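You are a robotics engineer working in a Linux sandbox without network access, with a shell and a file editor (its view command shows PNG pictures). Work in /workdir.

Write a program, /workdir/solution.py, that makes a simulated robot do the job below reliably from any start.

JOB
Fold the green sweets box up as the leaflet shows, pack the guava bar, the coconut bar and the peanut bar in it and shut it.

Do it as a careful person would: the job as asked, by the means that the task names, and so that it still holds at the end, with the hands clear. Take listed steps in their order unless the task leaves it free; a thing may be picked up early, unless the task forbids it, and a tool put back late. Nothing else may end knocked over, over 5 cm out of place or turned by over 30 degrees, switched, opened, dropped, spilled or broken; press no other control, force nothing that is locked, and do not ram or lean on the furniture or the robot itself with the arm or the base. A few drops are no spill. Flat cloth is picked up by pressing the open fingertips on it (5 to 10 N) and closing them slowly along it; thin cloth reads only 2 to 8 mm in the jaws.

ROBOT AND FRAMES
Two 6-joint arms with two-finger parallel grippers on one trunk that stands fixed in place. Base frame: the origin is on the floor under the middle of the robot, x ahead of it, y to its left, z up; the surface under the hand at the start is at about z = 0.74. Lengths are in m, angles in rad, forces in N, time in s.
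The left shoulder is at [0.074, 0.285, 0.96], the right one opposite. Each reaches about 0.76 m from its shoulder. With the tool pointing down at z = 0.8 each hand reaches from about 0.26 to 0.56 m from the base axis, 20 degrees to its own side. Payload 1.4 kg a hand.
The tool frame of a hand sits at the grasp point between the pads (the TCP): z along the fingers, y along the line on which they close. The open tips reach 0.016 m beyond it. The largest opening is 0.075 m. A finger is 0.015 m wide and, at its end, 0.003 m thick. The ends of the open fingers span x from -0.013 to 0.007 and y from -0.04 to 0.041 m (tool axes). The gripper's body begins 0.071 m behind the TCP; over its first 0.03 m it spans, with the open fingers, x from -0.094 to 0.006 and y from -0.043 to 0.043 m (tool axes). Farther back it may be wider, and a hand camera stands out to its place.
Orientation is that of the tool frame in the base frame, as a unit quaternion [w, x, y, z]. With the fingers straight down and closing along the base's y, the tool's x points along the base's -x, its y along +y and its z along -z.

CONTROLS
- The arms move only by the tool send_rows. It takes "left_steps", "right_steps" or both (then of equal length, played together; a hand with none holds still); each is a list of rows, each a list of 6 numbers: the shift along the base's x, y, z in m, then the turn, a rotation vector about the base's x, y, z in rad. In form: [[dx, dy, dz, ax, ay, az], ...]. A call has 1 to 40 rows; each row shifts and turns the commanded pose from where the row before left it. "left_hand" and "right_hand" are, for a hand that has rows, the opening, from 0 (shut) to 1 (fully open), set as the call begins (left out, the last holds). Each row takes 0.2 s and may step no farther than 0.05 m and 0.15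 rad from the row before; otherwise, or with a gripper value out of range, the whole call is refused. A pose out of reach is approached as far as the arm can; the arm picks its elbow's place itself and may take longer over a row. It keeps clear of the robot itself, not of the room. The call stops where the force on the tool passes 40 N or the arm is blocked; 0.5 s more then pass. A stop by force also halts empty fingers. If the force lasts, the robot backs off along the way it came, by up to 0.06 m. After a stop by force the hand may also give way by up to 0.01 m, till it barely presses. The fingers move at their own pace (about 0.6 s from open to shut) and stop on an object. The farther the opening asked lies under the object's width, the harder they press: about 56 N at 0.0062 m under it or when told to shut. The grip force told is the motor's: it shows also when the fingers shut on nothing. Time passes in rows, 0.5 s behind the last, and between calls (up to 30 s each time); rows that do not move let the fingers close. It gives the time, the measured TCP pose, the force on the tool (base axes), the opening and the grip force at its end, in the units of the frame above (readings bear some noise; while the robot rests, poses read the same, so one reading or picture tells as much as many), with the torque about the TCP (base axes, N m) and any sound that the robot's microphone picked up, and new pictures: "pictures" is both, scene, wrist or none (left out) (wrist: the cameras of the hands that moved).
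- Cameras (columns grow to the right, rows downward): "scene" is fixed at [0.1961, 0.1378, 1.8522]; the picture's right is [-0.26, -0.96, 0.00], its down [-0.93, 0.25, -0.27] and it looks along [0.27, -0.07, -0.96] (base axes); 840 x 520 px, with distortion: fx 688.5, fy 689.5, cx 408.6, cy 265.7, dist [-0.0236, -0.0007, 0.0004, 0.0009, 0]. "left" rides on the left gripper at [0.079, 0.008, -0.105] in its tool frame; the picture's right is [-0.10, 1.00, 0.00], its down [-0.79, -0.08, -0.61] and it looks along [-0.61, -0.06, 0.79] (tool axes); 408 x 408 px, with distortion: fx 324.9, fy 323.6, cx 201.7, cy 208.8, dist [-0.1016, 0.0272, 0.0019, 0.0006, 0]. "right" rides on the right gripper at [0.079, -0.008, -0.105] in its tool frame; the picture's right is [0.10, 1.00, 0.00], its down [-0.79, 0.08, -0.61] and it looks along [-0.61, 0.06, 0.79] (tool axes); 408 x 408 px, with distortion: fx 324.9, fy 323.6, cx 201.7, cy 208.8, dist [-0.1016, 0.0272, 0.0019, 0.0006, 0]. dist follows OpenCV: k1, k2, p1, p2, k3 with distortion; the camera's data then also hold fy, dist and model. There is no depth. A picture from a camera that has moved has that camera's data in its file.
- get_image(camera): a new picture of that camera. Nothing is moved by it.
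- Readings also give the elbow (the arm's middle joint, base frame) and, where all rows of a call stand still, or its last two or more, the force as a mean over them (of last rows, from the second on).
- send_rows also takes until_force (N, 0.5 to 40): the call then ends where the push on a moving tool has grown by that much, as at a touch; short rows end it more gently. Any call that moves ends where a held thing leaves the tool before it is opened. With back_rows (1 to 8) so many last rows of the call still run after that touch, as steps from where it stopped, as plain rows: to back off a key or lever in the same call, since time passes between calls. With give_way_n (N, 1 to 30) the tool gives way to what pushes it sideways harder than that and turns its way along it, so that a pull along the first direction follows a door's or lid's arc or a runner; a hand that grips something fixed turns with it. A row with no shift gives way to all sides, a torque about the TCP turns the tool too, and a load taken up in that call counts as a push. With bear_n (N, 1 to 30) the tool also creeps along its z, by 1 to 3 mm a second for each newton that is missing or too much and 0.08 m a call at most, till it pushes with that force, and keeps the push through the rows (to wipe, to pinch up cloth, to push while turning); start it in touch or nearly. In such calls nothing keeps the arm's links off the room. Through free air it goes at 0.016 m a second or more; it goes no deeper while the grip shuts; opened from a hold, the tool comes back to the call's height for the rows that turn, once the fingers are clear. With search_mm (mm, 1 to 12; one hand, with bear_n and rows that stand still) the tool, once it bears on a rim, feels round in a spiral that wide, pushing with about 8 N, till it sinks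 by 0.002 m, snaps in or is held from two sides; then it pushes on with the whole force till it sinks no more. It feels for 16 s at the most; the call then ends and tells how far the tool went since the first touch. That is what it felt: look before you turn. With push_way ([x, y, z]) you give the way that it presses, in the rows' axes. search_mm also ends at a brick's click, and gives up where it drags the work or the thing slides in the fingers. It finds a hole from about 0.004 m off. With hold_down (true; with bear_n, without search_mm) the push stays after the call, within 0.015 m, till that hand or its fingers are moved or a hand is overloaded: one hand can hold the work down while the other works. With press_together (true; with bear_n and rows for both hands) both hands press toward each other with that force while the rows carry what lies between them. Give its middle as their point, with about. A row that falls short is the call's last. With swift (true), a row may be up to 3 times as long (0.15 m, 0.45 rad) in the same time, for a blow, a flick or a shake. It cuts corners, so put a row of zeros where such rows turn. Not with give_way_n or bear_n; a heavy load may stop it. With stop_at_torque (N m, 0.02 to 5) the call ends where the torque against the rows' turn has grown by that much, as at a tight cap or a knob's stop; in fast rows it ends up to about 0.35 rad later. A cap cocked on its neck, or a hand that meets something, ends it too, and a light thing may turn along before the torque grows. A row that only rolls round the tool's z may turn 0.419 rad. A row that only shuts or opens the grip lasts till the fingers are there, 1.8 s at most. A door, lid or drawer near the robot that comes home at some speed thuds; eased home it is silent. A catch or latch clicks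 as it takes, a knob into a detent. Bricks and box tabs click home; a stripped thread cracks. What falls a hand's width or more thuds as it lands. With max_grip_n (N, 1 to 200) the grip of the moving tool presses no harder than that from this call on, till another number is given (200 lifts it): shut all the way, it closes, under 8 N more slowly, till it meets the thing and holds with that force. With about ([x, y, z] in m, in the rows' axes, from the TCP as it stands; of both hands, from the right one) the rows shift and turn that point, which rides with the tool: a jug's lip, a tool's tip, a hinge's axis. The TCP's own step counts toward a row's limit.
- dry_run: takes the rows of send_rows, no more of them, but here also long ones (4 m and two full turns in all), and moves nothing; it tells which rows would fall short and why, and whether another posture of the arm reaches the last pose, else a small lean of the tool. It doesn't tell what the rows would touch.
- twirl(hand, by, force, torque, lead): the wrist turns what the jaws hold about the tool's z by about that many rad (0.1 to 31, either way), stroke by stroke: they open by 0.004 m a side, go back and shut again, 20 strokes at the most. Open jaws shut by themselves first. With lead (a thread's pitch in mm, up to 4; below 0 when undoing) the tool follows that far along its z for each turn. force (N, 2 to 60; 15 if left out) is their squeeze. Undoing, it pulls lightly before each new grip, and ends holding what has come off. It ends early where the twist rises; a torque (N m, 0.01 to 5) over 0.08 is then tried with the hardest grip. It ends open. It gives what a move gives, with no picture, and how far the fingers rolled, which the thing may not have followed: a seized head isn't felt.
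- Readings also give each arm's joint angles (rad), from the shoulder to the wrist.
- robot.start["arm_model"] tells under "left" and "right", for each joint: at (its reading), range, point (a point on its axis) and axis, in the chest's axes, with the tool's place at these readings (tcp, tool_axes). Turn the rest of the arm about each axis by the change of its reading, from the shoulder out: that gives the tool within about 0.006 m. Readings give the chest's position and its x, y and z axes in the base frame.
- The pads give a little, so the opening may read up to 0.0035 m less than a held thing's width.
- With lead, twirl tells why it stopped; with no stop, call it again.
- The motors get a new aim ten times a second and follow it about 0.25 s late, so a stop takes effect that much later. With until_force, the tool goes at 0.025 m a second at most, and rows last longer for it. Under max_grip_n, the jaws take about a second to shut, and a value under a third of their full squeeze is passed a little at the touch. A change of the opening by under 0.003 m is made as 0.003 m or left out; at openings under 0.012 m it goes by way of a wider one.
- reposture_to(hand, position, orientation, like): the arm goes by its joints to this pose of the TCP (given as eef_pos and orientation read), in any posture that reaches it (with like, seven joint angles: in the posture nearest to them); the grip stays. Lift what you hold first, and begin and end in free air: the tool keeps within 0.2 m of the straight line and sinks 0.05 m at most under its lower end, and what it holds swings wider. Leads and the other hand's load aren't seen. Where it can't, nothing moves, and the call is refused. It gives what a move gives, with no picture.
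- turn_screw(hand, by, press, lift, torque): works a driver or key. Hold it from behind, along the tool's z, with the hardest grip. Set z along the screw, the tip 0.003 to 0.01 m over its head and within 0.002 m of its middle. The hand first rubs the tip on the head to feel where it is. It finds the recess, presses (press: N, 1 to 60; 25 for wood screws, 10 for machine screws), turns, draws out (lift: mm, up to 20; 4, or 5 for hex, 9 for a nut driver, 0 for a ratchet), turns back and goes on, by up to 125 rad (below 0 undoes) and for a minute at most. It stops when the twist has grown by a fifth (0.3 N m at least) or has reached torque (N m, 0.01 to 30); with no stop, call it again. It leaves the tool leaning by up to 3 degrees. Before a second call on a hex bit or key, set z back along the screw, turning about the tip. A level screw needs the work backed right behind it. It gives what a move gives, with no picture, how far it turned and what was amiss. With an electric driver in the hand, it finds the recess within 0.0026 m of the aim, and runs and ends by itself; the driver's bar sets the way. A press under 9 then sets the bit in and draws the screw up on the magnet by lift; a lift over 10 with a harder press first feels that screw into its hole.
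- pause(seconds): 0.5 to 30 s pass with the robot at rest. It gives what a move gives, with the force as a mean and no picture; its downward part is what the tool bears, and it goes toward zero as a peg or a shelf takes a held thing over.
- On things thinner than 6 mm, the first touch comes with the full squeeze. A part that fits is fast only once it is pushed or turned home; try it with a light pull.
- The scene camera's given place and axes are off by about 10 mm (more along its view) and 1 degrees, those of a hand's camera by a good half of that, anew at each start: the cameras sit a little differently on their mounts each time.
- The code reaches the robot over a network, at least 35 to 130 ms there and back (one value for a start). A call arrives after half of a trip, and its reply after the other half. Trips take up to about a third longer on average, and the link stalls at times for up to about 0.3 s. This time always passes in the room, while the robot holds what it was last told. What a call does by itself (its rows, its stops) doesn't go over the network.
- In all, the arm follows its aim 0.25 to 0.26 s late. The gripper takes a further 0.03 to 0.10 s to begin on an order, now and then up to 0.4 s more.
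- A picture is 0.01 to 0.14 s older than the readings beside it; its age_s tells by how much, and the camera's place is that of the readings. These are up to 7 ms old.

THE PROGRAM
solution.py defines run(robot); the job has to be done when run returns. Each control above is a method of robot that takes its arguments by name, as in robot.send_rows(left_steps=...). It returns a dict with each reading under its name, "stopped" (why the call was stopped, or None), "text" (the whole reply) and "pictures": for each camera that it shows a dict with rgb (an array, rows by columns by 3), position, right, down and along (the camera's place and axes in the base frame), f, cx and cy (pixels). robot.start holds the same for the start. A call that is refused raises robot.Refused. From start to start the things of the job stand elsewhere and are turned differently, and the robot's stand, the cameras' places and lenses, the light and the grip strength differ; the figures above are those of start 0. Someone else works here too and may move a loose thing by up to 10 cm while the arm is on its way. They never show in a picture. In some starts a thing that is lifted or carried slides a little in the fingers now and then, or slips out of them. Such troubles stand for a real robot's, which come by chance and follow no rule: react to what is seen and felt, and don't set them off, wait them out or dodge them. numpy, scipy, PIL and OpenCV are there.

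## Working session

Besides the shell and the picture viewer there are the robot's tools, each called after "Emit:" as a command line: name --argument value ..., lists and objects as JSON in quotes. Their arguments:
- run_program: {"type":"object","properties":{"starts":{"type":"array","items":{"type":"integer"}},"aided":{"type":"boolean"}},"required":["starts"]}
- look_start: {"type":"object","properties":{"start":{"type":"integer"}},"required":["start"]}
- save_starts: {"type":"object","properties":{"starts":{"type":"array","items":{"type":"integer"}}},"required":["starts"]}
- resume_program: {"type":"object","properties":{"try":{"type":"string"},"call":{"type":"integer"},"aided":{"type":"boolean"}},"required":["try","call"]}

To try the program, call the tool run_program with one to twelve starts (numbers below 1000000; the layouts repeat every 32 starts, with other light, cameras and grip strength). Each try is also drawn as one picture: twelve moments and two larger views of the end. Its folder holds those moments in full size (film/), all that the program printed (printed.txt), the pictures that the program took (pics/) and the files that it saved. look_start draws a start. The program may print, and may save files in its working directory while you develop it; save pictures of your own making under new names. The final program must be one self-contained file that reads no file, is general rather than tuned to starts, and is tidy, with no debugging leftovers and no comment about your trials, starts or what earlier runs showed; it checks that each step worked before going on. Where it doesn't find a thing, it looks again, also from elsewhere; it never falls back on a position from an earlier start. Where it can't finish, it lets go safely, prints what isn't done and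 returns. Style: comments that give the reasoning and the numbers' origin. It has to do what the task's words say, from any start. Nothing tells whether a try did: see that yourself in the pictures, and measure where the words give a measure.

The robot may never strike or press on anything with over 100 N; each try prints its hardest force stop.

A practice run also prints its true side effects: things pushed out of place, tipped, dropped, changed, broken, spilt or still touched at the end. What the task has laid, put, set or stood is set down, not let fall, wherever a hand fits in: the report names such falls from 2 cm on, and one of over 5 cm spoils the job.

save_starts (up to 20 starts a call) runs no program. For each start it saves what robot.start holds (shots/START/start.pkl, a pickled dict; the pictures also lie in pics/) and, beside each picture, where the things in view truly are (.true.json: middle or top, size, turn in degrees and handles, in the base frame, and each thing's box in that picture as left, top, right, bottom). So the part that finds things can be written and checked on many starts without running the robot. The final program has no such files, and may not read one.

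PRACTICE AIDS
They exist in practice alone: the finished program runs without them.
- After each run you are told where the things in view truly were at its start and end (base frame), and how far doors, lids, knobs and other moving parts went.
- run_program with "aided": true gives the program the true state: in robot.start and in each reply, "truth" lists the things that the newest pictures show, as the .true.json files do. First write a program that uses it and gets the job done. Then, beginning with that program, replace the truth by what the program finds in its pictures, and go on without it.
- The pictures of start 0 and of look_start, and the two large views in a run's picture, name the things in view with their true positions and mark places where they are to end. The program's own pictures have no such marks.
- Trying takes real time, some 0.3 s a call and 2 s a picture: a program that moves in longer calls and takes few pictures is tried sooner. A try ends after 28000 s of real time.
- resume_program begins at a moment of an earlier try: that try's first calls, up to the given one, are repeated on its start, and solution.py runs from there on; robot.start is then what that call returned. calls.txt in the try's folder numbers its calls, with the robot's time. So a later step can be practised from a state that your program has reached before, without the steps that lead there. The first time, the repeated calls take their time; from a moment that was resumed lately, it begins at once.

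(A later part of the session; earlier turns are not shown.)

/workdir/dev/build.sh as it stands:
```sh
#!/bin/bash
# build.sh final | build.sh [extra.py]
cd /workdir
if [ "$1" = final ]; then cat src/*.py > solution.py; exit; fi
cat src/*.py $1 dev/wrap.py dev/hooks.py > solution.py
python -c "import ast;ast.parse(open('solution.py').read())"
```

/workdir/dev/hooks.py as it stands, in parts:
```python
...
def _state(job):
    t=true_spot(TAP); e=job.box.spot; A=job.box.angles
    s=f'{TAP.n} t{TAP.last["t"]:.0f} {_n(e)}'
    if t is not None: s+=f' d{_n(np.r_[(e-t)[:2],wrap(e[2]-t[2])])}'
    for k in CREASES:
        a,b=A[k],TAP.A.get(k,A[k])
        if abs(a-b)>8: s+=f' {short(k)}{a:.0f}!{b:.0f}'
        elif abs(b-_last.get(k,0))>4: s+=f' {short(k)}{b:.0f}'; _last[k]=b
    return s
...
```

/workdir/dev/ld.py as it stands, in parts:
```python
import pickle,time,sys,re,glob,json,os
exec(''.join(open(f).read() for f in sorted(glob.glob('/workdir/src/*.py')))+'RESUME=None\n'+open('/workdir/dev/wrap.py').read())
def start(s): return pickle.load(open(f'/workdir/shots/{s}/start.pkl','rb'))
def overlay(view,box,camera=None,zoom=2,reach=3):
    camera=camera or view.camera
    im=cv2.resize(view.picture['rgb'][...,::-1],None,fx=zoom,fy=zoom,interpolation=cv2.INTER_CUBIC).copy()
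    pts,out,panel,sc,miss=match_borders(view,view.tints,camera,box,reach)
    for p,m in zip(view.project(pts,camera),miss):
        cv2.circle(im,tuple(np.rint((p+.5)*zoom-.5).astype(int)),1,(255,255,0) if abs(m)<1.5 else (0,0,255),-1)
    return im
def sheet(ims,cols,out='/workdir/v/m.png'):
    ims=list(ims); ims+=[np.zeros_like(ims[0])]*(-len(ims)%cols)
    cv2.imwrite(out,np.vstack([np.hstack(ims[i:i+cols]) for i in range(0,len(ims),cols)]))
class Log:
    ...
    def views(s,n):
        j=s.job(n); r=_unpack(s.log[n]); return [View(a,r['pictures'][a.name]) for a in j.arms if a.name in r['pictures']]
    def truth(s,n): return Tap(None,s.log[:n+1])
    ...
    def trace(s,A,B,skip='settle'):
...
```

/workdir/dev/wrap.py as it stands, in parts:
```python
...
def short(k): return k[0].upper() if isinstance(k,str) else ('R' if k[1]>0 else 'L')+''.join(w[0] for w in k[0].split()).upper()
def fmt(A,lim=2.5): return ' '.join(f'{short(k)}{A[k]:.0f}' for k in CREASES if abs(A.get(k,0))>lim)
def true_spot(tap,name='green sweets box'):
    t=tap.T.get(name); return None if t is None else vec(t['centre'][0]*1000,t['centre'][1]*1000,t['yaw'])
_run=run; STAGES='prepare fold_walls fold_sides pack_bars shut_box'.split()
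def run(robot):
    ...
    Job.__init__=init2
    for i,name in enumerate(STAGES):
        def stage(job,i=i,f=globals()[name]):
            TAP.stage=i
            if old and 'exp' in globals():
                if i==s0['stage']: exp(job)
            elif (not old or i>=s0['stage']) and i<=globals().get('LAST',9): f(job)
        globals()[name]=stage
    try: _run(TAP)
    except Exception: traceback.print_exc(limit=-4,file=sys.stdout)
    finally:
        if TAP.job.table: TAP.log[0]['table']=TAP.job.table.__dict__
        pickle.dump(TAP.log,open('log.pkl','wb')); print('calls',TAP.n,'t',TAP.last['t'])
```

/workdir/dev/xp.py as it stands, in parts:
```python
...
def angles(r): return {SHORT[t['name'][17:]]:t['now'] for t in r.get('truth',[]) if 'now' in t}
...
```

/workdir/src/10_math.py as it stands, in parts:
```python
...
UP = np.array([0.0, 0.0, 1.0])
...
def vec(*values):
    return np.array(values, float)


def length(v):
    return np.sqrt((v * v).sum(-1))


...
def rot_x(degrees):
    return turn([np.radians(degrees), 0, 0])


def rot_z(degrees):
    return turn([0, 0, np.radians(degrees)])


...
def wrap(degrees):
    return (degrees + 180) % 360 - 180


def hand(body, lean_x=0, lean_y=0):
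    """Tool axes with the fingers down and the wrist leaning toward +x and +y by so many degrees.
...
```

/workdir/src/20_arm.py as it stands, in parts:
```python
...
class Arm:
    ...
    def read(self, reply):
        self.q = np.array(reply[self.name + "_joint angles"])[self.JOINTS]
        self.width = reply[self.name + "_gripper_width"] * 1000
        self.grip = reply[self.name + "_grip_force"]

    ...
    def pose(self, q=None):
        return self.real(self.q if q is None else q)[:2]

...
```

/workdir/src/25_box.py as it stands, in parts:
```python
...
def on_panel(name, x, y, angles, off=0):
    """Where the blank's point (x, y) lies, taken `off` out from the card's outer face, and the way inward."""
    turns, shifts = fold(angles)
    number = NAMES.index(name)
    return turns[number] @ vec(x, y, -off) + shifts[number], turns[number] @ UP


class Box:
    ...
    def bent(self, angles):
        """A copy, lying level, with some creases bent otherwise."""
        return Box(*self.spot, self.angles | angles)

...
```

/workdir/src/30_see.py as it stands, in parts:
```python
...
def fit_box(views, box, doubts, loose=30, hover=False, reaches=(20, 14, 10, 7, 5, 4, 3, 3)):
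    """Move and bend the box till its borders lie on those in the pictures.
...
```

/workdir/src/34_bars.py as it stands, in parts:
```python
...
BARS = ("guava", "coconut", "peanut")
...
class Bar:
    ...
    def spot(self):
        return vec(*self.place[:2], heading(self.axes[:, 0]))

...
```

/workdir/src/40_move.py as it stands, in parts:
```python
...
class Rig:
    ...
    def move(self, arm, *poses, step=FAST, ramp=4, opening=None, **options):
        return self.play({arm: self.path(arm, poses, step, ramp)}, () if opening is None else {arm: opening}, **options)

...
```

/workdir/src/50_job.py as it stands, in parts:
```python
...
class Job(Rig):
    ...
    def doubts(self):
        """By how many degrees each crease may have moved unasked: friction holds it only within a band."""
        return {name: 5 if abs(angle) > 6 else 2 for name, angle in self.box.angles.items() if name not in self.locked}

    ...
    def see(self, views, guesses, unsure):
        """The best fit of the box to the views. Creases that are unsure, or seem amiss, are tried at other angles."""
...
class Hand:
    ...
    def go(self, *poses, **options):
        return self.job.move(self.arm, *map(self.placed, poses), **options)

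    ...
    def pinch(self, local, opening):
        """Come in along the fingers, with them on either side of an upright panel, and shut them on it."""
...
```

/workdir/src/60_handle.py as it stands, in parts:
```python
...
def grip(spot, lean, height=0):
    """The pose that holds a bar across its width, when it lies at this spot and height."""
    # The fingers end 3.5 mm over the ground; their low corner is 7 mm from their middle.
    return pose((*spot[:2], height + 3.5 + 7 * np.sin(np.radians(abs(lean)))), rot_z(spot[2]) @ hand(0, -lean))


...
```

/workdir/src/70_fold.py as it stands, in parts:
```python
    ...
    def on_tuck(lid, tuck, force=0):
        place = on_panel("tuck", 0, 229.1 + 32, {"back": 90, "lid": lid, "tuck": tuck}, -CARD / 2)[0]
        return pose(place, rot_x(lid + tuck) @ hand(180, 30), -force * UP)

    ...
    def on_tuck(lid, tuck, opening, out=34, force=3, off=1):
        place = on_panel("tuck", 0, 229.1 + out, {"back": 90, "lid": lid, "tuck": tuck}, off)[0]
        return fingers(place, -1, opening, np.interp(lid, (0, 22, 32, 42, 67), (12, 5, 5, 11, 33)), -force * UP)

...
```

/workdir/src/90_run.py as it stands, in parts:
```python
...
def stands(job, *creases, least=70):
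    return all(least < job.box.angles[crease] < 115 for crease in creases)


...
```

```bash
cd /workdir && sed -n 88,189p src/30_see.py; dev/x <<'E'
L=Log('059'); j=L.job(540); vs=L.views(540); T=L.truth(540)
ex={'lid':90,'tuck':88}
f=j.see(vs,(j.box.bent(ex),j.box),ex); print(f.score,f.seen,f.missing,f.amiss,fmt(f.box.angles))
for l,t in ((40,88),(60,88),(40,42),(60,42),(51,41),(90,88)):
    g=fit_box(vs,j.box.bent({'lid':l,'tuck':t}),j.doubts()|{'lid':8,'tuck':8}); print(l,t,round(g.score),g.seen,g.missing,g.box.angles['lid'].round(),g.box.angles['tuck'].round(),g.box.spot)
    if l==51: h=g
sheet([overlay(v,b.box,zoom=1) for b in (f,h) for v in vs],4)
E
```

```text
    def holds(self, share=0.7, count=100):
        return self.seen >= max(count, share * (self.seen + self.missing))


def fit_box(views, box, doubts, loose=30, hover=False, reaches=(20, 14, 10, 7, 5, 4, 3, 3)):
    """Move and bend the box till its borders lie on those in the pictures.

    It may be off by about `loose` mm, and each crease by its `doubts` in degrees. Play in the joints
    shifts each camera by about 1.5 mm and 0.3 degrees; with `hover` the box shifts and tilts instead.
    """
    box, cameras = box.bent({}), [view.camera for view in views]
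    tints = [view.tints for view in views]
    spread = np.r_[(40, 40, 40, 0.1, 0.1, 0.2) if hover else (loose, loose, 1.5, 0.015, 0.015, loose / 150),
                   np.radians([doubts.get(name, 0) for name in CREASES]),
                   np.tile([1.5, 1.5, 1.5, 0.005, 0.005, 0.005], len(views)) * (not hover)] + 1e-6
    total = np.zeros(len(spread))
    for reach in reaches:
        turns, shifts = (part[1:] for part in box.panels())
        pivots = np.einsum("pij,pj->pi", turns, [PANELS[name][1] for name in CREASES]) + shifts
        hinges = np.einsum("pij,pj->pi", turns, [cross(PANELS[name][2], UP) for name in CREASES])
        rows, misses, panels, patches = [], [], [], []
        for i, view in enumerate(views):
            points, out, panel, scale, miss = match_borders(view, tints[i], cameras[i], box, reach)
            row = np.zeros((len(points), len(spread)))
            row[:, :6] = np.hstack([out, cross(points - box.place, out)])
            row[:, 6:22] = (cross(hinges, points[:, None] - pivots) * out[:, None]).sum(2) * HANGS[panel]
            row[:, 22 + 6 * i:28 + 6 * i] = -np.hstack([out, cross(points - cameras[i][0], out)])
            rows.append(row * scale[:, None] * spread)
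            misses.append(miss)
            panels.append(panel)
            patches.append(view.project(points, cameras[i]) // 6 @ (1, 100) + 1e4 * i)
        rows, misses = np.vstack(rows), np.concatenate(misses)
        found, seen = ~np.isnan(misses), np.abs(misses) < 1.5
        rows, misses = rows[found], misses[found]
        step = np.zeros(len(spread))
        for _ in range(3):
            # Neighbouring points err alike, so each counts as if it were 1.5 pixels off.
            weights = 1 / 1.5 ** 2 / (1 + ((misses - rows @ step) / (reach / 3)) ** 2)
            normal = rows.T * weights @ rows + np.eye(len(spread))
            step = np.linalg.solve(normal, rows.T @ (weights * misses) - total)
        total += step
        step = step * spread
        box.place, box.axes = box.place + step[:3], turn(step[3:6]) @ box.axes
        box.angles = {name: box.angles[name] + change for name, change in zip(CREASES, np.degrees(step[6:22]))}
        cameras = [(place + move[:3], turn(move[3:]) @ axes)
                   for (place, axes), move in zip(cameras, step[22:].reshape(-1, 6))]
    # Borders that fall together in a picture must count once, so the score counts patches of six pixels.
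    panels, patches = np.concatenate(panels), np.concatenate(patches)
    score = len(set(patches[seen])) - len(set(patches[~seen]) - set(patches[seen]))
    amiss = [name for number, name in enumerate(NAMES) if np.where(seen, -0.5, 1)[panels == number].sum() > 5]
    return Fit(box, seen.sum(), (~seen).sum(), score, amiss, (np.linalg.inv(normal) * np.outer(spread, spread))[:6, :6])


CELL = 4                            # mm; maps of the table reach from x = 0 to 900 and from y = -700 to 700
CELLS = np.mgrid[0:900:CELL, -700:700:CELL, 0:1].transpose(1, 2, 3, 0)[:, :, 0].astype(float)


def cell_of(points):
    """The map's row and column under points, as an index."""
    cells = np.rint((points[..., :2] - CELLS[0, 0, :2]) / CELL).astype(int)
    return np.clip(cells[..., 0], 0, CELLS.shape[0] - 1), np.clip(cells[..., 1], 0, CELLS.shape[1] - 1)


def from_above(views, verdicts, height=0):
    """A map of what the views say, from -1 to 1, as if all that they show lay at this height.

    verdicts: for each view a picture of two layers, its verdict and whether it shows anything.
    """
    seen = np.array([sample(image, view.project(CELLS + UP * height)) for view, image in zip(views, verdicts)])
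    return ((seen[..., 0] * seen[..., 1]).sum(0) / (seen[..., 1].sum(0) + 0.2)).astype(np.float32)


def verdict(view, what):
    """Per pixel: how surely it shows this thing, from -1 to 1, and whether it shows anything.

    The numbers are the tints that lie midway between the thing's own and those of its surroundings.
    """
    _, green, blue, shows = view.tints.transpose(2, 0, 1)
    margins = {"card": [(green - GREEN) / 0.05],
               "table": [(0.08 - np.abs(green)) / 0.02, (0.028 - blue) / 0.01, (blue + 0.15) / 0.02],
               "guava": [(-0.18 - green) / 0.1, (blue + 0.12) / 0.05],
               "peanut": [(-0.27 - blue) / 0.1, (green + 0.25) / 0.05],
               "coconut": [(blue - 0.028) / 0.02, (green + 0.1) / 0.05]}[what]
    return np.dstack([np.clip(np.min(margins, axis=0), -1, 1), shows])


def search_box(views, box, yaws):
    """Of all places on the table and these turns, those at which the box's faces are seen green best."""
    points, verdicts = Box(0, 0, 0, box.angles).faces()[::2], [verdict(view, "card") for view in views]
    levels, rim = 16 * np.rint(points[:, 2] / 16), 80
    maps = {level: np.pad(from_above(views, verdicts, level), rim) for level in set(levels)}
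    rows, columns = CELLS.shape[:2]
    best = -np.inf, box
    for yaw in yaws:
        cells = np.rint(points @ rot_z(yaw).T / CELL).astype(int) + rim
        score = sum(maps[level][i:i + rows, j:j + columns] for (i, j, _), level in zip(cells, levels))
        if score.max() > best[0]:
            best = score.max(), Box(*CELLS.reshape(-1, 3)[score.argmax(), :2], yaw, box.angles)
    return best[1]


181 442 35 [('top', 1), ('top', -1)] F90 B90 L103 T81 RFE90 RBE90 RW90 RO90 RT90 RI90 LFE90 LBE90 LW91 LO90 LT90 LI90
40 88 234 533 42 51.0 46.0 [436.4 -27.4 -91. ]
60 88 186 481 58 50.0 96.0 [437.2 -27.7 -91. ]
40 42 250 538 36 51.0 44.0 [436.1 -27.2 -91. ]
60 42 249 539 35 51.0 44.0 [436.1 -27.1 -91. ]
51 41 249 538 36 51.0 44.0 [436.1 -27.1 -91. ]
90 88 142 384 59 86.0 83.0 [437.1 -26.8 -91. ]
```

View /workdir/v/m.png

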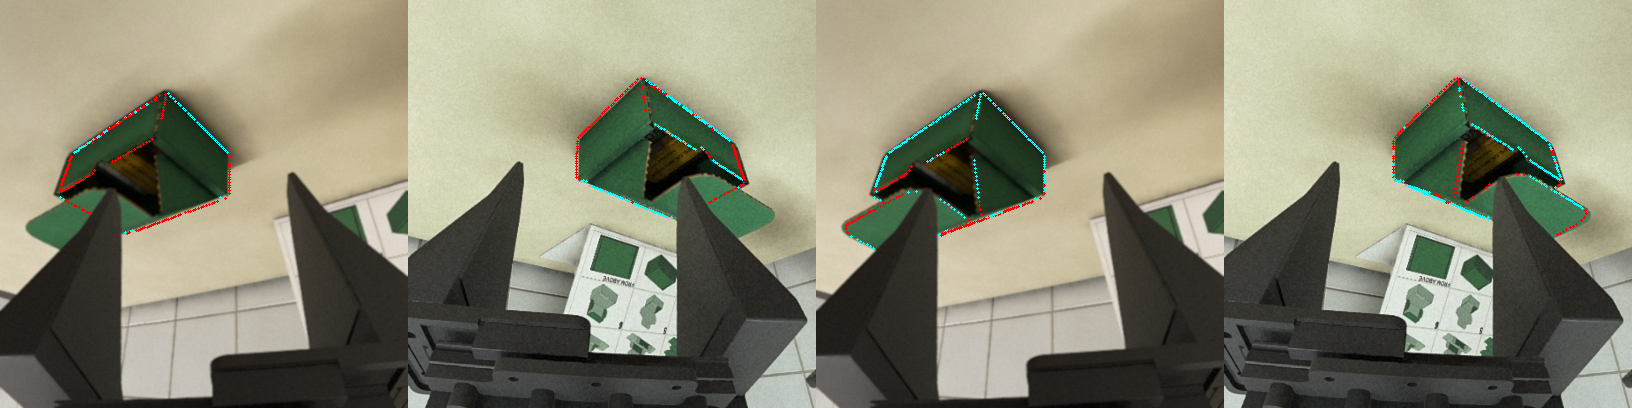

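```bash
cd /workdir && dev/e <<'E'
rep('''            for angles in branches + [{crease: angle} for angle in range(-20, 125, 20)]:
                if max(abs(angle - best.box.angles[name]) for name, angle in angles.items()) > 10:
''','''            step = 10 if len(branches[0]) > 1 else 20       # a panel that carries others sweeps farther
            for angles in branches + [{crease: angle} for angle in range(-20, 125, step)]:
                if max(abs(angle - best.box.angles[name]) for name, angle in angles.items()) > step / 2:
''')
rep('''    def hold_down(self, x, y, axes, force=18):''','''    def insist(self, *poses, **options):
        """Go through poses against card that gives way, and push harder till the hand is within 3 mm of the last."""
        self.go(*poses, **options)
        for _ in range(4):
            place, axes = self.arm.pose(self.arm.goal)
            miss = place - self.arm.pose()[0]
            if length(miss) < 3:
                break
            # These are 0.7 of the arm's stiffness, in N a mm.
            self.job.move(self.arm, pose(place, axes, self.arm.push[:3] + np.clip(miss, -10, 10) * (0.12, 0.12, 0.35)))

    def hold_down(self, x, y, axes, force=18):''')
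rep('''        return pose(place, rot_x(lid + tuck) @ hand(180, 30), -force * UP)

    worker.pinch(on_tuck(now["lid"], now["tuck"]), 55)
    keys = np.linspace((now["lid"], now["tuck"]), (-3, 92), 6)[1:]
    worker.go(*(on_tuck(lid, tuck, 1.5) for lid, tuck in keys), step=8, wait=5)
    worker.go(on_tuck(0, 58), step=8)
''','''        return pose(place, rot_x(min(lid + tuck, most)) @ hand(180, 30), -force * UP)

    # Fingers that come in level would bring the wrist too near the robot's body.
    worker.pinch(on_tuck(now["lid"], now["tuck"], 65), 55)
    keys = np.linspace((now["lid"], now["tuck"]), (-18, 108), 6)[1:]
    worker.go(*(on_tuck(lid, tuck, 90, 1.5) for lid, tuck in keys), step=8, wait=5)
    worker.go(on_tuck(-5, 65, 90), step=8)
''')
rep('''    def on_tuck(lid, tuck, force=0):
        place = on_panel("tuck", 0, 229.1 + 32''','''    def on_tuck(lid, tuck, most, force=0):
        place = on_panel("tuck", 0, 229.1 + 32''')
rep('''        bending = (on_tuck(lid, tuck, 60, 38) for lid, tuck in ((8, 65), (15, 82), (22, 98)) if tuck > now["tuck"])
        worker.go(on_tuck(now["lid"], now["tuck"], 60, 40, 0), *bending, step=8)
        worker.go(on_tuck(30, 113, 44), opening=44, step=8)
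        worker.go(on_tuck(32, 113, 40), opening=40, step=8)
        worker.go(*(on_tuck(lid, 113, 40) for lid in (42, 52, 60, 67)), step=7)
        # The fingers may open only when the flap's edge is down behind the front wall.
        for force in (5, 7, 9, 12):
            if worker.arm.pose()[0][2] > worker.arm.pose(worker.arm.goal)[0][2] + 3:
                worker.go(on_tuck(67, 113, 40, force=force), wait=1)
''','''        # While the lid is upright it bears the push like a strut; once it leans, it would give way before the flap.
        worker.go(on_tuck(now["lid"], now["tuck"], 60, 40, 0), on_tuck(3, 75, 60, 38), step=8)
        worker.insist(on_tuck(5, 90, 60, 38), on_tuck(8, 108, 60, 36), step=8)
        worker.insist(on_tuck(20, 115, 44), opening=44, step=8)
        worker.insist(on_tuck(32, 115, 39), opening=39, step=8)
        # The fingers may open only when the flap's edge is down behind the front wall.
        worker.insist(*(on_tuck(lid, 115, 39) for lid in (42, 52, 60, 67)), step=7)
''')
rep('''np.interp(lid, (0, 22, 32, 42, 67), (12, 5, 5, 11, 33))''','''np.interp(lid, (0, 10, 32, 42, 67), (10, 3, 3, 11, 33))''')
rep('''def stands(job, *creases, least=70):
    return all(least < job.box.angles[crease] < 115 for crease in creases)''','''def stands(job, *creases, least, most=115):
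    return all(least < job.box.angles[crease] < most for crease in creases)''')
rep('''stands(job, "lid", "tuck", least=85)''','''stands(job, "lid", "tuck", least=85, most=97)''')
rep('''(shut_lid if lid > 72 or (lid < 35 and tuck > 36) else bend_tuck)(job)''','''(shut_lid if (lid > 72 and tuck > 75) or (lid < 30 and tuck > 40) else bend_tuck)(job)''')
E
grep -n "def advance" -A32 src/20_arm.py
```

```text
126:    def advance(self, q, push):
127-        """The row that takes the command on to these readings and this push."""
128-        before = self.chain(self.command)
129-        # Friction is met by leading each joint in the way that it is going.
130-        self.lead = np.clip(self.lead + 1.5 * (q - self.goal), -self.FRICTION, self.FRICTION)
131-        self.goal, self.push, self.command = q, push, q + self.lead + self.bias
132-        if push.any():
133-            self.command += self.jacobian(q)[2].T @ push / self.STIFFNESS
134-        after = self.chain(self.command)
135-        shift = after[0] - before[0] - (after[1] - before[1])[:, 2] * self.TIP
136-        return np.r_[shift / 1000, turn_of(after[1] @ before[1].T)]
137-
138-    def margin(self, q):
139-        """How far the tightest joint is from where it may go (rad)."""
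140-        return np.minimum(q - self.limits[0], self.limits[1] - q).min()
141-
142-
```

Emit:
resume_program --try "055_start0" --call 497 --aided true

```text
start 0: the program ran to its end; ended at 1339 s after 140 calls; force stops 0; side effects: none; picture: runs/060_start0/film.png
truly, at the start (base frame, m): green sweets box middle [0.427, -0.183, 0.741], turned -154.0 degrees; guava bar middle [0.351, 0.144, 0.748], turned 18.0 degrees; green sweets box inside top [0.429, -0.187, 0.743], turned -154.0 degrees; coconut bar middle [0.343, -0.395, 0.748], turned 85.0 degrees; peanut bar middle [0.501, 0.091, 0.748], turned 39.0 degrees; green sweets box right front ear middle [0.295, -0.152, 0.741], turned to -0.0 degrees (shut 90.0, open 0.0); green sweets box right wall top middle [0.293, -0.25, 0.741], turned to 0.0 degrees (shut 90.0, open 0.0); green sweets box right outer wall middle [0.324, -0.234, 0.741], turned to -0.0 degrees (shut 90.0, open 0.0); green sweets box right inner wall middle [0.262, -0.265, 0.741], turned to 0.0 degrees (shut 90.0, open 0.0); green sweets box front wall middle [0.388, -0.105, 0.741], turned to 0.0 degrees (shut 90.0, open 0.0); green sweets box right back ear middle [0.372, -0.307, 0.741], turned to 0.0 degrees (shut 90.0, open 0.0); green sweets box left front ear middle [0.482, -0.059, 0.741], turned to -0.0 degrees (shut 90.0, open 0.0); green sweets box back wall middle [0.466, -0.262, 0.741], turned to -0.0 degrees (shut 90.0, open 0.0); green sweets box right lid wing middle [0.42, -0.382, 0.741], turned to 0.0 degrees (shut 90.0, open 0.0); green sweets box left outer wall middle [0.53, -0.132, 0.741], turned to -0.0 degrees (shut 90.0, open 0.0); green sweets box lid middle [0.505, -0.339, 0.741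], turned to -0.0 degrees (shut 90.0, open 0.0)
truly, at the end (base frame, m): green sweets box right wall top middle [0.442, -0.1, 0.805], turned to 80.7 degrees (shut 90.0, open 0.0); green sweets box right outer wall middle [0.441, -0.103, 0.773], turned to 89.6 degrees (shut 90.0, open 0.0); green sweets box right inner wall middle [0.442, -0.096, 0.775], turned to 98.6 degrees (shut 90.0, open 0.0); green sweets box left wall top middle [0.448, 0.061, 0.805], turned to 80.3 degrees (shut 90.0, open 0.0); green sweets box left outer wall middle [0.448, 0.064, 0.773], turned to 89.6 degrees (shut 90.0, open 0.0); green sweets box left inner wall middle [0.448, 0.057, 0.775], turned to 99.0 degrees (shut 90.0, open 0.0); green sweets box left lid wing middle [0.449, 0.052, 0.779], turned to 89.6 degrees (shut 90.0, open 0.0)
truly, parts that move: green sweets box right front ear turns from 90 (shut) to 0 (open) degrees: -0 at the start, -0 to -0 on the way, -0 at the end; green sweets box right wall top turns from 90 (shut) to 0 (open) degrees: 0 at the start, 0 to 80.7 on the way, 80.7 at the end; green sweets box right outer wall turns from 90 (shut) to 0 (open) degrees: -0 at the start, -0 to 89.6 on the way, 89.6 at the end; green sweets box right inner wall turns from 90 (shut) to 0 (open) degrees: 0 at the start, 0 to 98.6 on the way, 98.6 at the end; green sweets box front wall turns from 90 (shut) to 0 (open) degrees: 0 at the start, 0 to 89.8 on the way, 89.4 at the end; green sweets box right back ear turns from 90 (shut) to 0 (open) degrees: 0 at the start, 0 to 89.5 on the way, 89.5 at the end; green sweets box left front ear turns from 90 (shut) to 0 (open) degrees: -0 at the start, -0 to 89.5 on the way, 89.5 at the end; green sweets box back wall turns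 from 90 (shut) to 0 (open) degrees: -0 at the start, -0 to 91.2 on the way, 90.9 at the end
[(1066.9, 1067.3), ([0.3278, 0.1989, 0.9518], [0.3278, 0.1992, 0.9519])]
shut lid 511 t1094 445,-25,-93 d-1,-6,-1 F90 B91 T45 RFE90 RBE90 RW89 RO90 RT90!81 RI90!99 LFE90 LBE90 LW90 LO90 LT90!80 LI90!99
shut lid 545 t1147 445,-27,-93 d1,-7,-1 L91 T88 RT90!81 RI90!99 LT90!80 LI90!99
shut lid 557 t1176 445,-26,-93 d1,-6,-1 RT90!81 RI90!99 LT90!80 LI90!99
shut lid 568 t1203 445,-26,-93 d1,-6,-1 RT90!81 RI90!99 LT90!80 LI90!99
shut lid 583 t1233 445,-26,-93 d-0,-6,-1 RT90!81 RI90!99 LT90!80 LI90!99
shut lid 598 t1264 445,-26,-93 d0,-6,-1 RT90!81 RI90!99 LT90!80 LI90!99
shut lid 613 t1293 445,-26,-93 d0,-6,-1 RT90!81 RI90!99 LT90!80 LI90!99
shut lid 629 t1325 446,-26,-93 d1,-6,-1 RT90!81 RI90!99 LT90!80 LI90!99
Stopped: it did not work to shut the lid. Not done: shut the box.
calls 637 t 1338.7
```

```bash
cd /workdir && dev/x <<'E'
L=Log('060'); L.trace(503,545)
for n in (545,557,568,629):
    j=L.job(n,True); print(n,{short(k):round(v,1) for k,v in j.box.angles.items() if k in ('lid','tuck',('wing',1),('wing',-1))})
j=L.job(545,True)
sheet([overlay(v,j.box,zoom=2) for v in L.views(545)],2)
E
```

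```text
503 settle:10 R 0,54,205 g 0,55,205 F 0,-0,1 w55 box 422,-22,-93,0,0  
504 pinch:7 R -0,55,203 g 0,55,205 F 0,1,2 w2  
505 bend_tuck:12 R -4,55,174 g -0,59,169 F 2,-2,4 w2 T87 box 448,-19,-92,0,0  
506 bend_tuck:13 R -1,38,192 g 0,38,190 F -0,1,0 w2 L6 T52 box 447,-19,-92,2,2  
507 press:2  
508 let_go:3 R -2,38,195 g 0,38,190 F -0,-1,-2 w45 L1 T45 box 446,-19,-92,0,0  
509 let_go:4 R 34,-16,225 g 35,-14,220 F -2,2,-1 w45  
510 let_go:5 R 63,-60,251 g 65,-59,246 F 1,2,-1 w45  
511 look:10 L -168,-96,195 g -169,-101,190 F -1,-1,-0 w75 R 179,-78,189 g 181,-79,190 F 1,-2,1 w75  
512 shut_lid:19 L -158,75,117 g -160,70,110 F 0,1,-0 w0  
513 shut_lid:20 L -110,81,47 g -110,78,41 F 0,-4,-0 w0  
514 shut_lid:20 L -109,79,40 g -110,78,41 F -0,4,-2 w0  
515 shut_lid:21 L -9,69,13 g -10,68,16 F 0,-0,-0 w0  
518 settle:10 L -9,69,18 g -10,68,16 F 0,4,-2 w0  
519 shut_lid:26 R 99,61,262 g 100,62,259 F 2,-4,-2 w60  
520 shut_lid:27 R -0,62,235 g -0,62,234 F 4,-5,-2 w60  
521 shut_lid:27 R -0,61,233 g -0,62,234 F 3,-5,-3 w60  
525 settle:10 R 0,62,229 g -0,62,234 F -2,3,1 w60  
526 shut_lid:29 R -0,42,189 g 0,44,188 F -2,3,4 w60 L7 T71  
527 insist:2 R 2,33,165 g -0,38,162 F 2,-3,5 w60 L13 T100  
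528 insist:9 R 1,33,162 g -0,38,162 F 1,-1,5 w60 T106  
529 insist:9 R 2,35,162 g -0,38,162 F 2,-5,3 w60 T109  
530 insist:2 R -2,12,147 g 0,15,146 F -1,4,3 w44 T116  
531 insist:9 R -0,14,148 g 0,15,146 F -2,5,3 w44  
532 insist:2 R -2,6,142 g 0,-3,131 F -0,2,3 w40 L17 T121  
533 insist:9 R -1,0,137 g 0,-3,131 F 1,-2,4 w38 L23 box 444,-19,-92,0,0  
534 insist:9 R -0,-6,131 g 0,-3,131 F 0,0,5 w38 L29  
535 insist:9 R -0,-7,131 g 0,-3,131 F -0,-0,6 w38  
536 insist:9 R 0,-7,130 g 0,-3,131 F 1,-2,4 w38  
537 insist:2 R -1,-33,86 g 0,-29,84 F -2,1,3 w38 L68 T118  
538 insist:9 R -1,-33,85 g 0,-29,84 F 0,-1,2 w38  
539 insist:9 R 1,-32,85 g 0,-29,84 F -0,-1,2 w38  
540 shut_lid:35 R -0,-40,78 g -0,-35,84 F 1,-2,2 w50 L75 T102  
541 shut_lid:38 R 2,-46,66 g -0,-47,67 F 0,-2,7 w60 L91 T88  
542 shut_lid:39 R -4,-40,93 g 0,-42,92 F -1,-1,-2 w60  
543 shut_lid:40 R 39,-54,145 g 40,-60,140 F -2,2,0 w60  
544 shut_lid:41 L -160,69,112 g -160,70,110 F -0,3,-0 w0  
545 look:10 L -170,-108,192 g -171,-108,190 F 1,2,1 w75 R 176,-93,196 g 177,-97,190 F -1,1,0 w75  
545 {'L': np.float64(92.6), 'T': np.float64(84.2), 'RW': np.float64(87.9), 'LW': np.float64(87.7)}
557 {'L': np.float64(91.3), 'T': np.float64(84.4), 'RW': np.float64(87.9), 'LW': np.float64(87.7)}
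568 {'L': np.float64(93.2), 'T': np.float64(84.0), 'RW': np.float64(87.9), 'LW': np.float64(87.7)}
629 {'L': np.float64(90.1), 'T': np.float64(84.5), 'RW': np.float64(87.9), 'LW': np.float64(87.7)}
```

View /workdir/v/m.png

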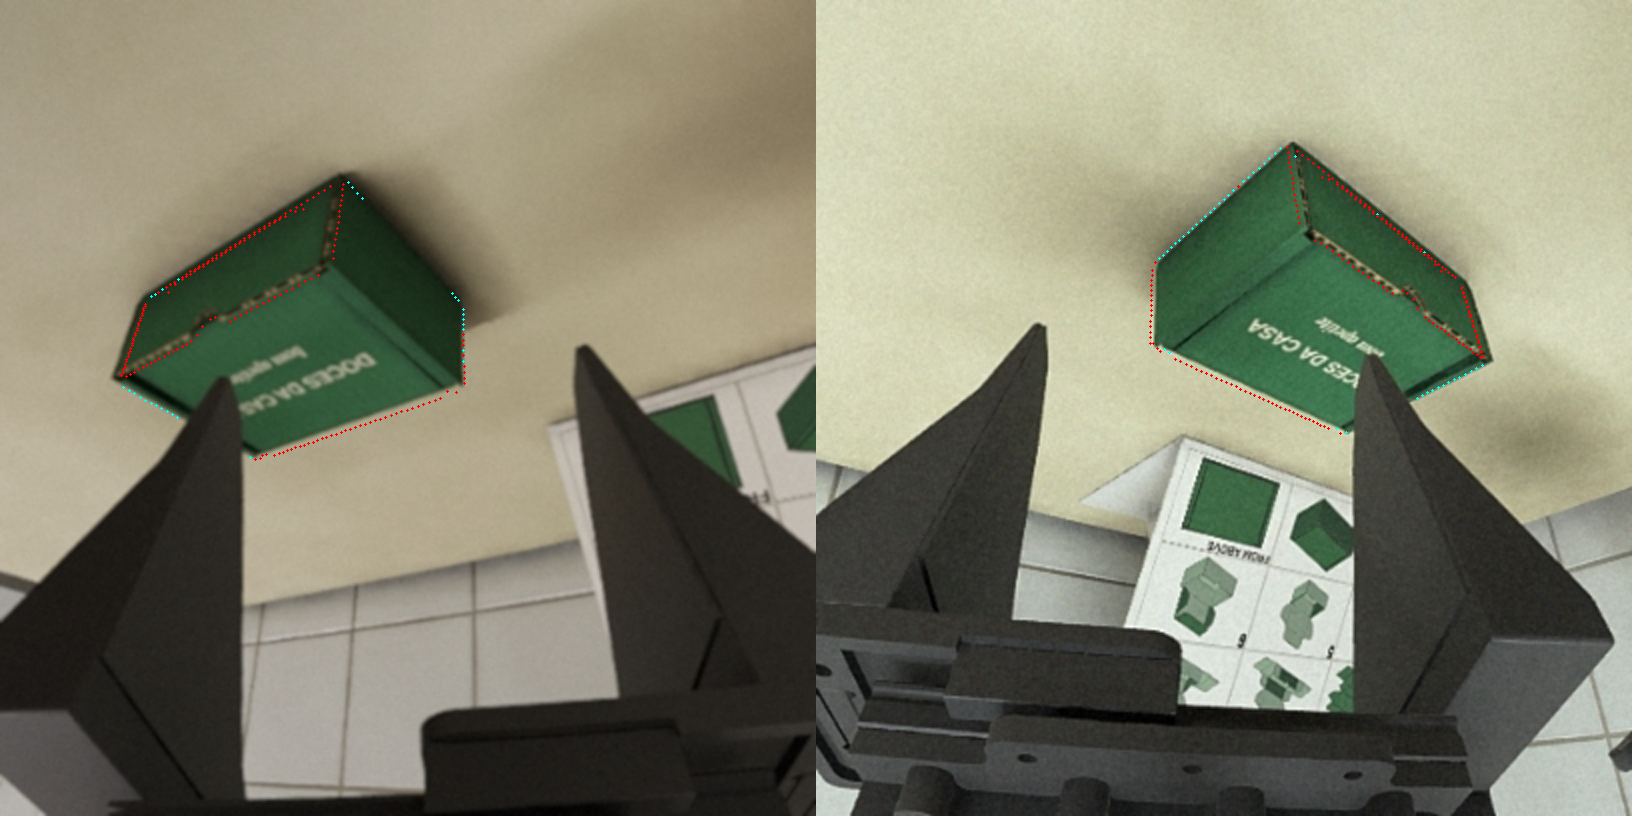

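```bash
cd /workdir && dev/e <<'E'
rep('''stands(job, "lid", "tuck", least=85, most=97)''','''stands(job, "lid", least=85, most=97) and stands(job, "tuck", least=70)''')
rep('''(lid > 72 and tuck > 75)''','''(lid > 72 and tuck > 70)''')
rep('''(-18, 108), 6)[1:]
    worker.go(*(on_tuck(lid, tuck, 90, 1.5) for lid, tuck in keys), step=8, wait=5)
    worker.go(on_tuck(-5, 65, 90), step=8)''','''(0, 98), 6)[1:]
    worker.go(*(on_tuck(lid, tuck, 92, 2.5) for lid, tuck in keys), step=8, wait=5)
    worker.go(on_tuck(0, 60, 92), step=8)''')
E
dev/x <<'E'
L=Log('055')
for n in list(range(363,381))+list(range(398,417))+list(range(418,435)):
    r=L.log[n]; j=L.job(n); T=L.truth(n); w=r['where'].split()[0]
    if w.startswith(('settle','rest')): continue
    a=j.left if 'left_steps' in r['call'] else j.right; tb=true_spot(T); R=rot_z(tb[2]); o=tb*(1,1,0)
    name=BARS[0 if n<390 else 1 if n<418 else 2]; t=T.T[name+' bar']; p=vec(*t['centre'])*1000-(0,0,740)
    loc=lambda p:((p-j.box.place)@j.box.axes).round()
    print(n,w,a.name[0],loc(a.pose()[0]),loc(a.pose(a.goal)[0]),'w%.1f g%.1f'%(a.width,r[a.name+'_grip_force']),'bar',((p-o)@R).round(),round(wrap(t['yaw']-tb[2])),t.get('tilt'),r.get('heard') or '')
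E
```

```text
364 pick_up:12 l [-351.  -77.   66.] [-346.  -75.   67.] w67.9 g0.0 bar [-342.  -72.    8.] 92 0 
365 pick_up:13 l [-351.  -77.   30.] [-347.  -76.   31.] w67.9 g0.0 bar [-342.  -72.    8.] 92 0 
368 pick_up:15 l [-349.  -77.   29.] [-347.  -76.   31.] w67.9 g0.0 bar [-342.  -72.    8.] 92 0 
369 pick_up:16 l [-344.  -78.    6.] [-345.  -77.    7.] w67.9 g0.1 bar [-342.  -72.    8.] 92 0 
370 pick_up:17 l [-345.  -78.    6.] [-345.  -77.    7.] w42.5 g6.6 bar [-341.  -72.    8.] 92 0 
371 pick_up:20 l [-344.  -75.   36.] [-345.  -77.   35.] w42.5 g6.9 bar [-342.  -69.   38.] 92 0 
372 carry:12 l [-149.  -16.   36.] [-150.  -15.   35.] w42.5 g6.4 bar [-150.   -7.   38.] 93 1 
373 pack:12 l [-150.  -16.   90.] [-150.  -15.   87.] w42.5 g6.6 bar [-150.   -6.   91.] 93 1 
374 pack:14 l [-28.  -6.  83.] [-27.  -3.  79.] w42.5 g6.2 bar [-25.   3.  84.] 92 1 
376 put_down:1 l [-27.   0.  22.] [-27.   2.  22.] w42.5 g6.8 bar [-26.  10.  23.] 92 1 
377 put_down:3 l [-26.   3.  10.] [-27.   2.   9.] w42.5 g5.6 bar [-25.  11.  11.] 92 0 
378 put_down:6 l [-25.   2.  10.] [-27.   2.   9.] w50.5 g0.0 bar [-25.  12.  11.] 92 0 
379 put_down:7 l [-26.   3.  82.] [-27.   2.  80.] w50.5 g0.0 bar [-25.  12.  11.] 92 0 
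380 look_into_box:3 l [  2. -61. 112.] [ -0. -60. 110.] w75.0 g0.0 bar [-25.  12.  11.] 91 0 
398 pick_up:12 r [343. -39.  73.] [340. -44.  67.] w67.9 g0.1 bar [337. -41.   8.] -87 0 
399 pick_up:13 r [342. -42.  33.] [340. -43.  31.] w67.9 g0.1 bar [337. -41.   8.] -87 0 
401 pick_up:15 r [341. -42.  31.] [340. -43.  31.] w67.9 g0.1 bar [337. -41.   8.] -87 0 
402 pick_up:16 r [338. -44.   7.] [338. -44.   7.] w67.9 g0.0 bar [337. -41.   8.] -87 0 
403 pick_up:17 r [338. -45.   7.] [338. -44.   7.] w41.8 g6.0 bar [336. -41.   9.] -87 0 
404 pick_up:20 r [338. -43.  39.] [338. -44.  35.] w41.8 g6.4 bar [336. -40.  39.] -87 0 
405 carry:12 r [149. -13.  34.] [150. -15.  35.] w41.8 g5.7 bar [149.  -9.  35.] -91 0 
406 pack:12 r [150. -13.  89.] [150. -15.  87.] w41.8 g6.6 bar [149.  -8.  88.] -91 0 
407 pack:14 r [25. -6. 79.] [27. -3. 79.] w41.8 g5.8 bar [24. -2. 78.] -90 1 
409 put_down:1 r [28.  1. 21.] [27.  2. 22.] w41.8 g5.9 bar [27.  5. 21.] -90 1 
413 put_down:3 r [24.  4. 11.] [27.  2.  9.] w41.8 g6.0 bar [24. 10. 12.] -90 0 
414 put_down:6 r [25.  4. 10.] [27.  2.  9.] w49.9 g0.0 bar [24. 10. 11.] -90 0 
415 put_down:7 r [23.  8. 88.] [27.  2. 80.] w49.9 g0.1 bar [24. 10. 11.] -90 0 
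416 look_into_box:3 r [ -4. -57. 112.] [  0. -60. 110.] w75.0 g0.1 bar [24. 10. 11.] -90 0 
419 pick_up:12 l [-457.  -80.   65.] [-454.  -77.   67.] w67.9 g0.0 bar [-445.  -71.    8.] 92 0 
420 pick_up:13 l [-455.  -80.   29.] [-452.  -78.   31.] w67.9 g0.0 bar [-445.  -71.    8.] 92 0 
422 pick_up:15 l [-452.  -78.   30.] [-452.  -78.   31.] w67.9 g0.0 bar [-445.  -71.    8.] 92 0 
423 pick_up:16 l [-450.  -79.    6.] [-451.  -80.    7.] w67.9 g0.1 bar [-445.  -71.    8.] 92 0 
424 pick_up:17 l [-449.  -80.    5.] [-451.  -80.    7.] w41.8 g6.1 bar [-444.  -71.    9.] 92 0 
425 pick_up:20 l [-451.  -77.   37.] [-451.  -81.   35.] w41.8 g6.0 bar [-446.  -69.   40.] 92 0 
426 carry:12 l [-148.  -16.   35.] [-150.  -15.   35.] w41.8 g5.4 bar [-148.   -6.   38.] 91 1 
427 pack:12 l [-147.  -14.   90.] [-150.  -15.   87.] w41.8 g5.8 bar [-147.   -4.   93.] 91 0 
428 pack:14 l [ 2. -7. 80.] [-0. -3. 79.] w41.8 g5.7 bar [ 4.  2. 82.] 90 1 
430 put_down:1 l [-1.  1. 39.] [-0.  2. 39.] w41.8 g5.5 bar [ 1. 10. 42.] 91 1 
431 put_down:3 l [ 0.  1. 26.] [-0.  2. 26.] w41.8 g6.5 bar [ 1. 11. 29.] 90 1 
432 put_down:6 l [ 2.  3. 26.] [-0.  2. 26.] w49.9 g0.0 bar [ 2. 11. 28.] 90 0 
433 put_down:7 l [ 1.  1. 99.] [-0.  2. 97.] w49.9 g0.0 bar [ 2. 11. 28.] 90 0 
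434 look_into_box:3 l [  4. -58. 115.] [ -0. -60. 110.] w75.0 g0.0 bar [ 2. 11. 28.] 90 0 
```

```bash
cd /workdir && dev/e <<'E'
rep('''grip(spot(x, -3), lean, over - 8), step=20)''','''grip(spot(x, -6), lean, over - 6), step=20)''')
rep('''grip(spot(x, 2), lean, height)''','''grip(spot(x, -3), lean, height)''')
rep('''max_grip_n=5, wait=8''','''max_grip_n=4, wait=8''')
E
python - <<'E'
s=open('/workdir/dev/hooks.py').read()
s=s.replace("if abs(a-b)>8: s+=","if abs(a-b)>(11 if k in job.locked else 8): s+=")
open('/workdir/dev/hooks.py','w').write(s)
s=open('/workdir/dev/wrap.py').read()
# keep the reply short: the full print goes to a file
s=s.replace("    try: _run(TAP)\n","    out=sys.stdout; sys.stdout=open('full.txt','w',buffering=1)\n    try: _run(TAP)\n")
s=s.replace("print('calls',TAP.n,'t',TAP.last['t'])","print('calls',TAP.n,'t',TAP.last['t']); sys.stdout=out; t=open('full.txt').read().split('\\n'); print('troubles',sum('Trouble' in l for l in t),'|',t[-3][:200])")
open('/workdir/dev/wrap.py','w').write(s)
E
dev/build.sh
```

```text
(no output)
```

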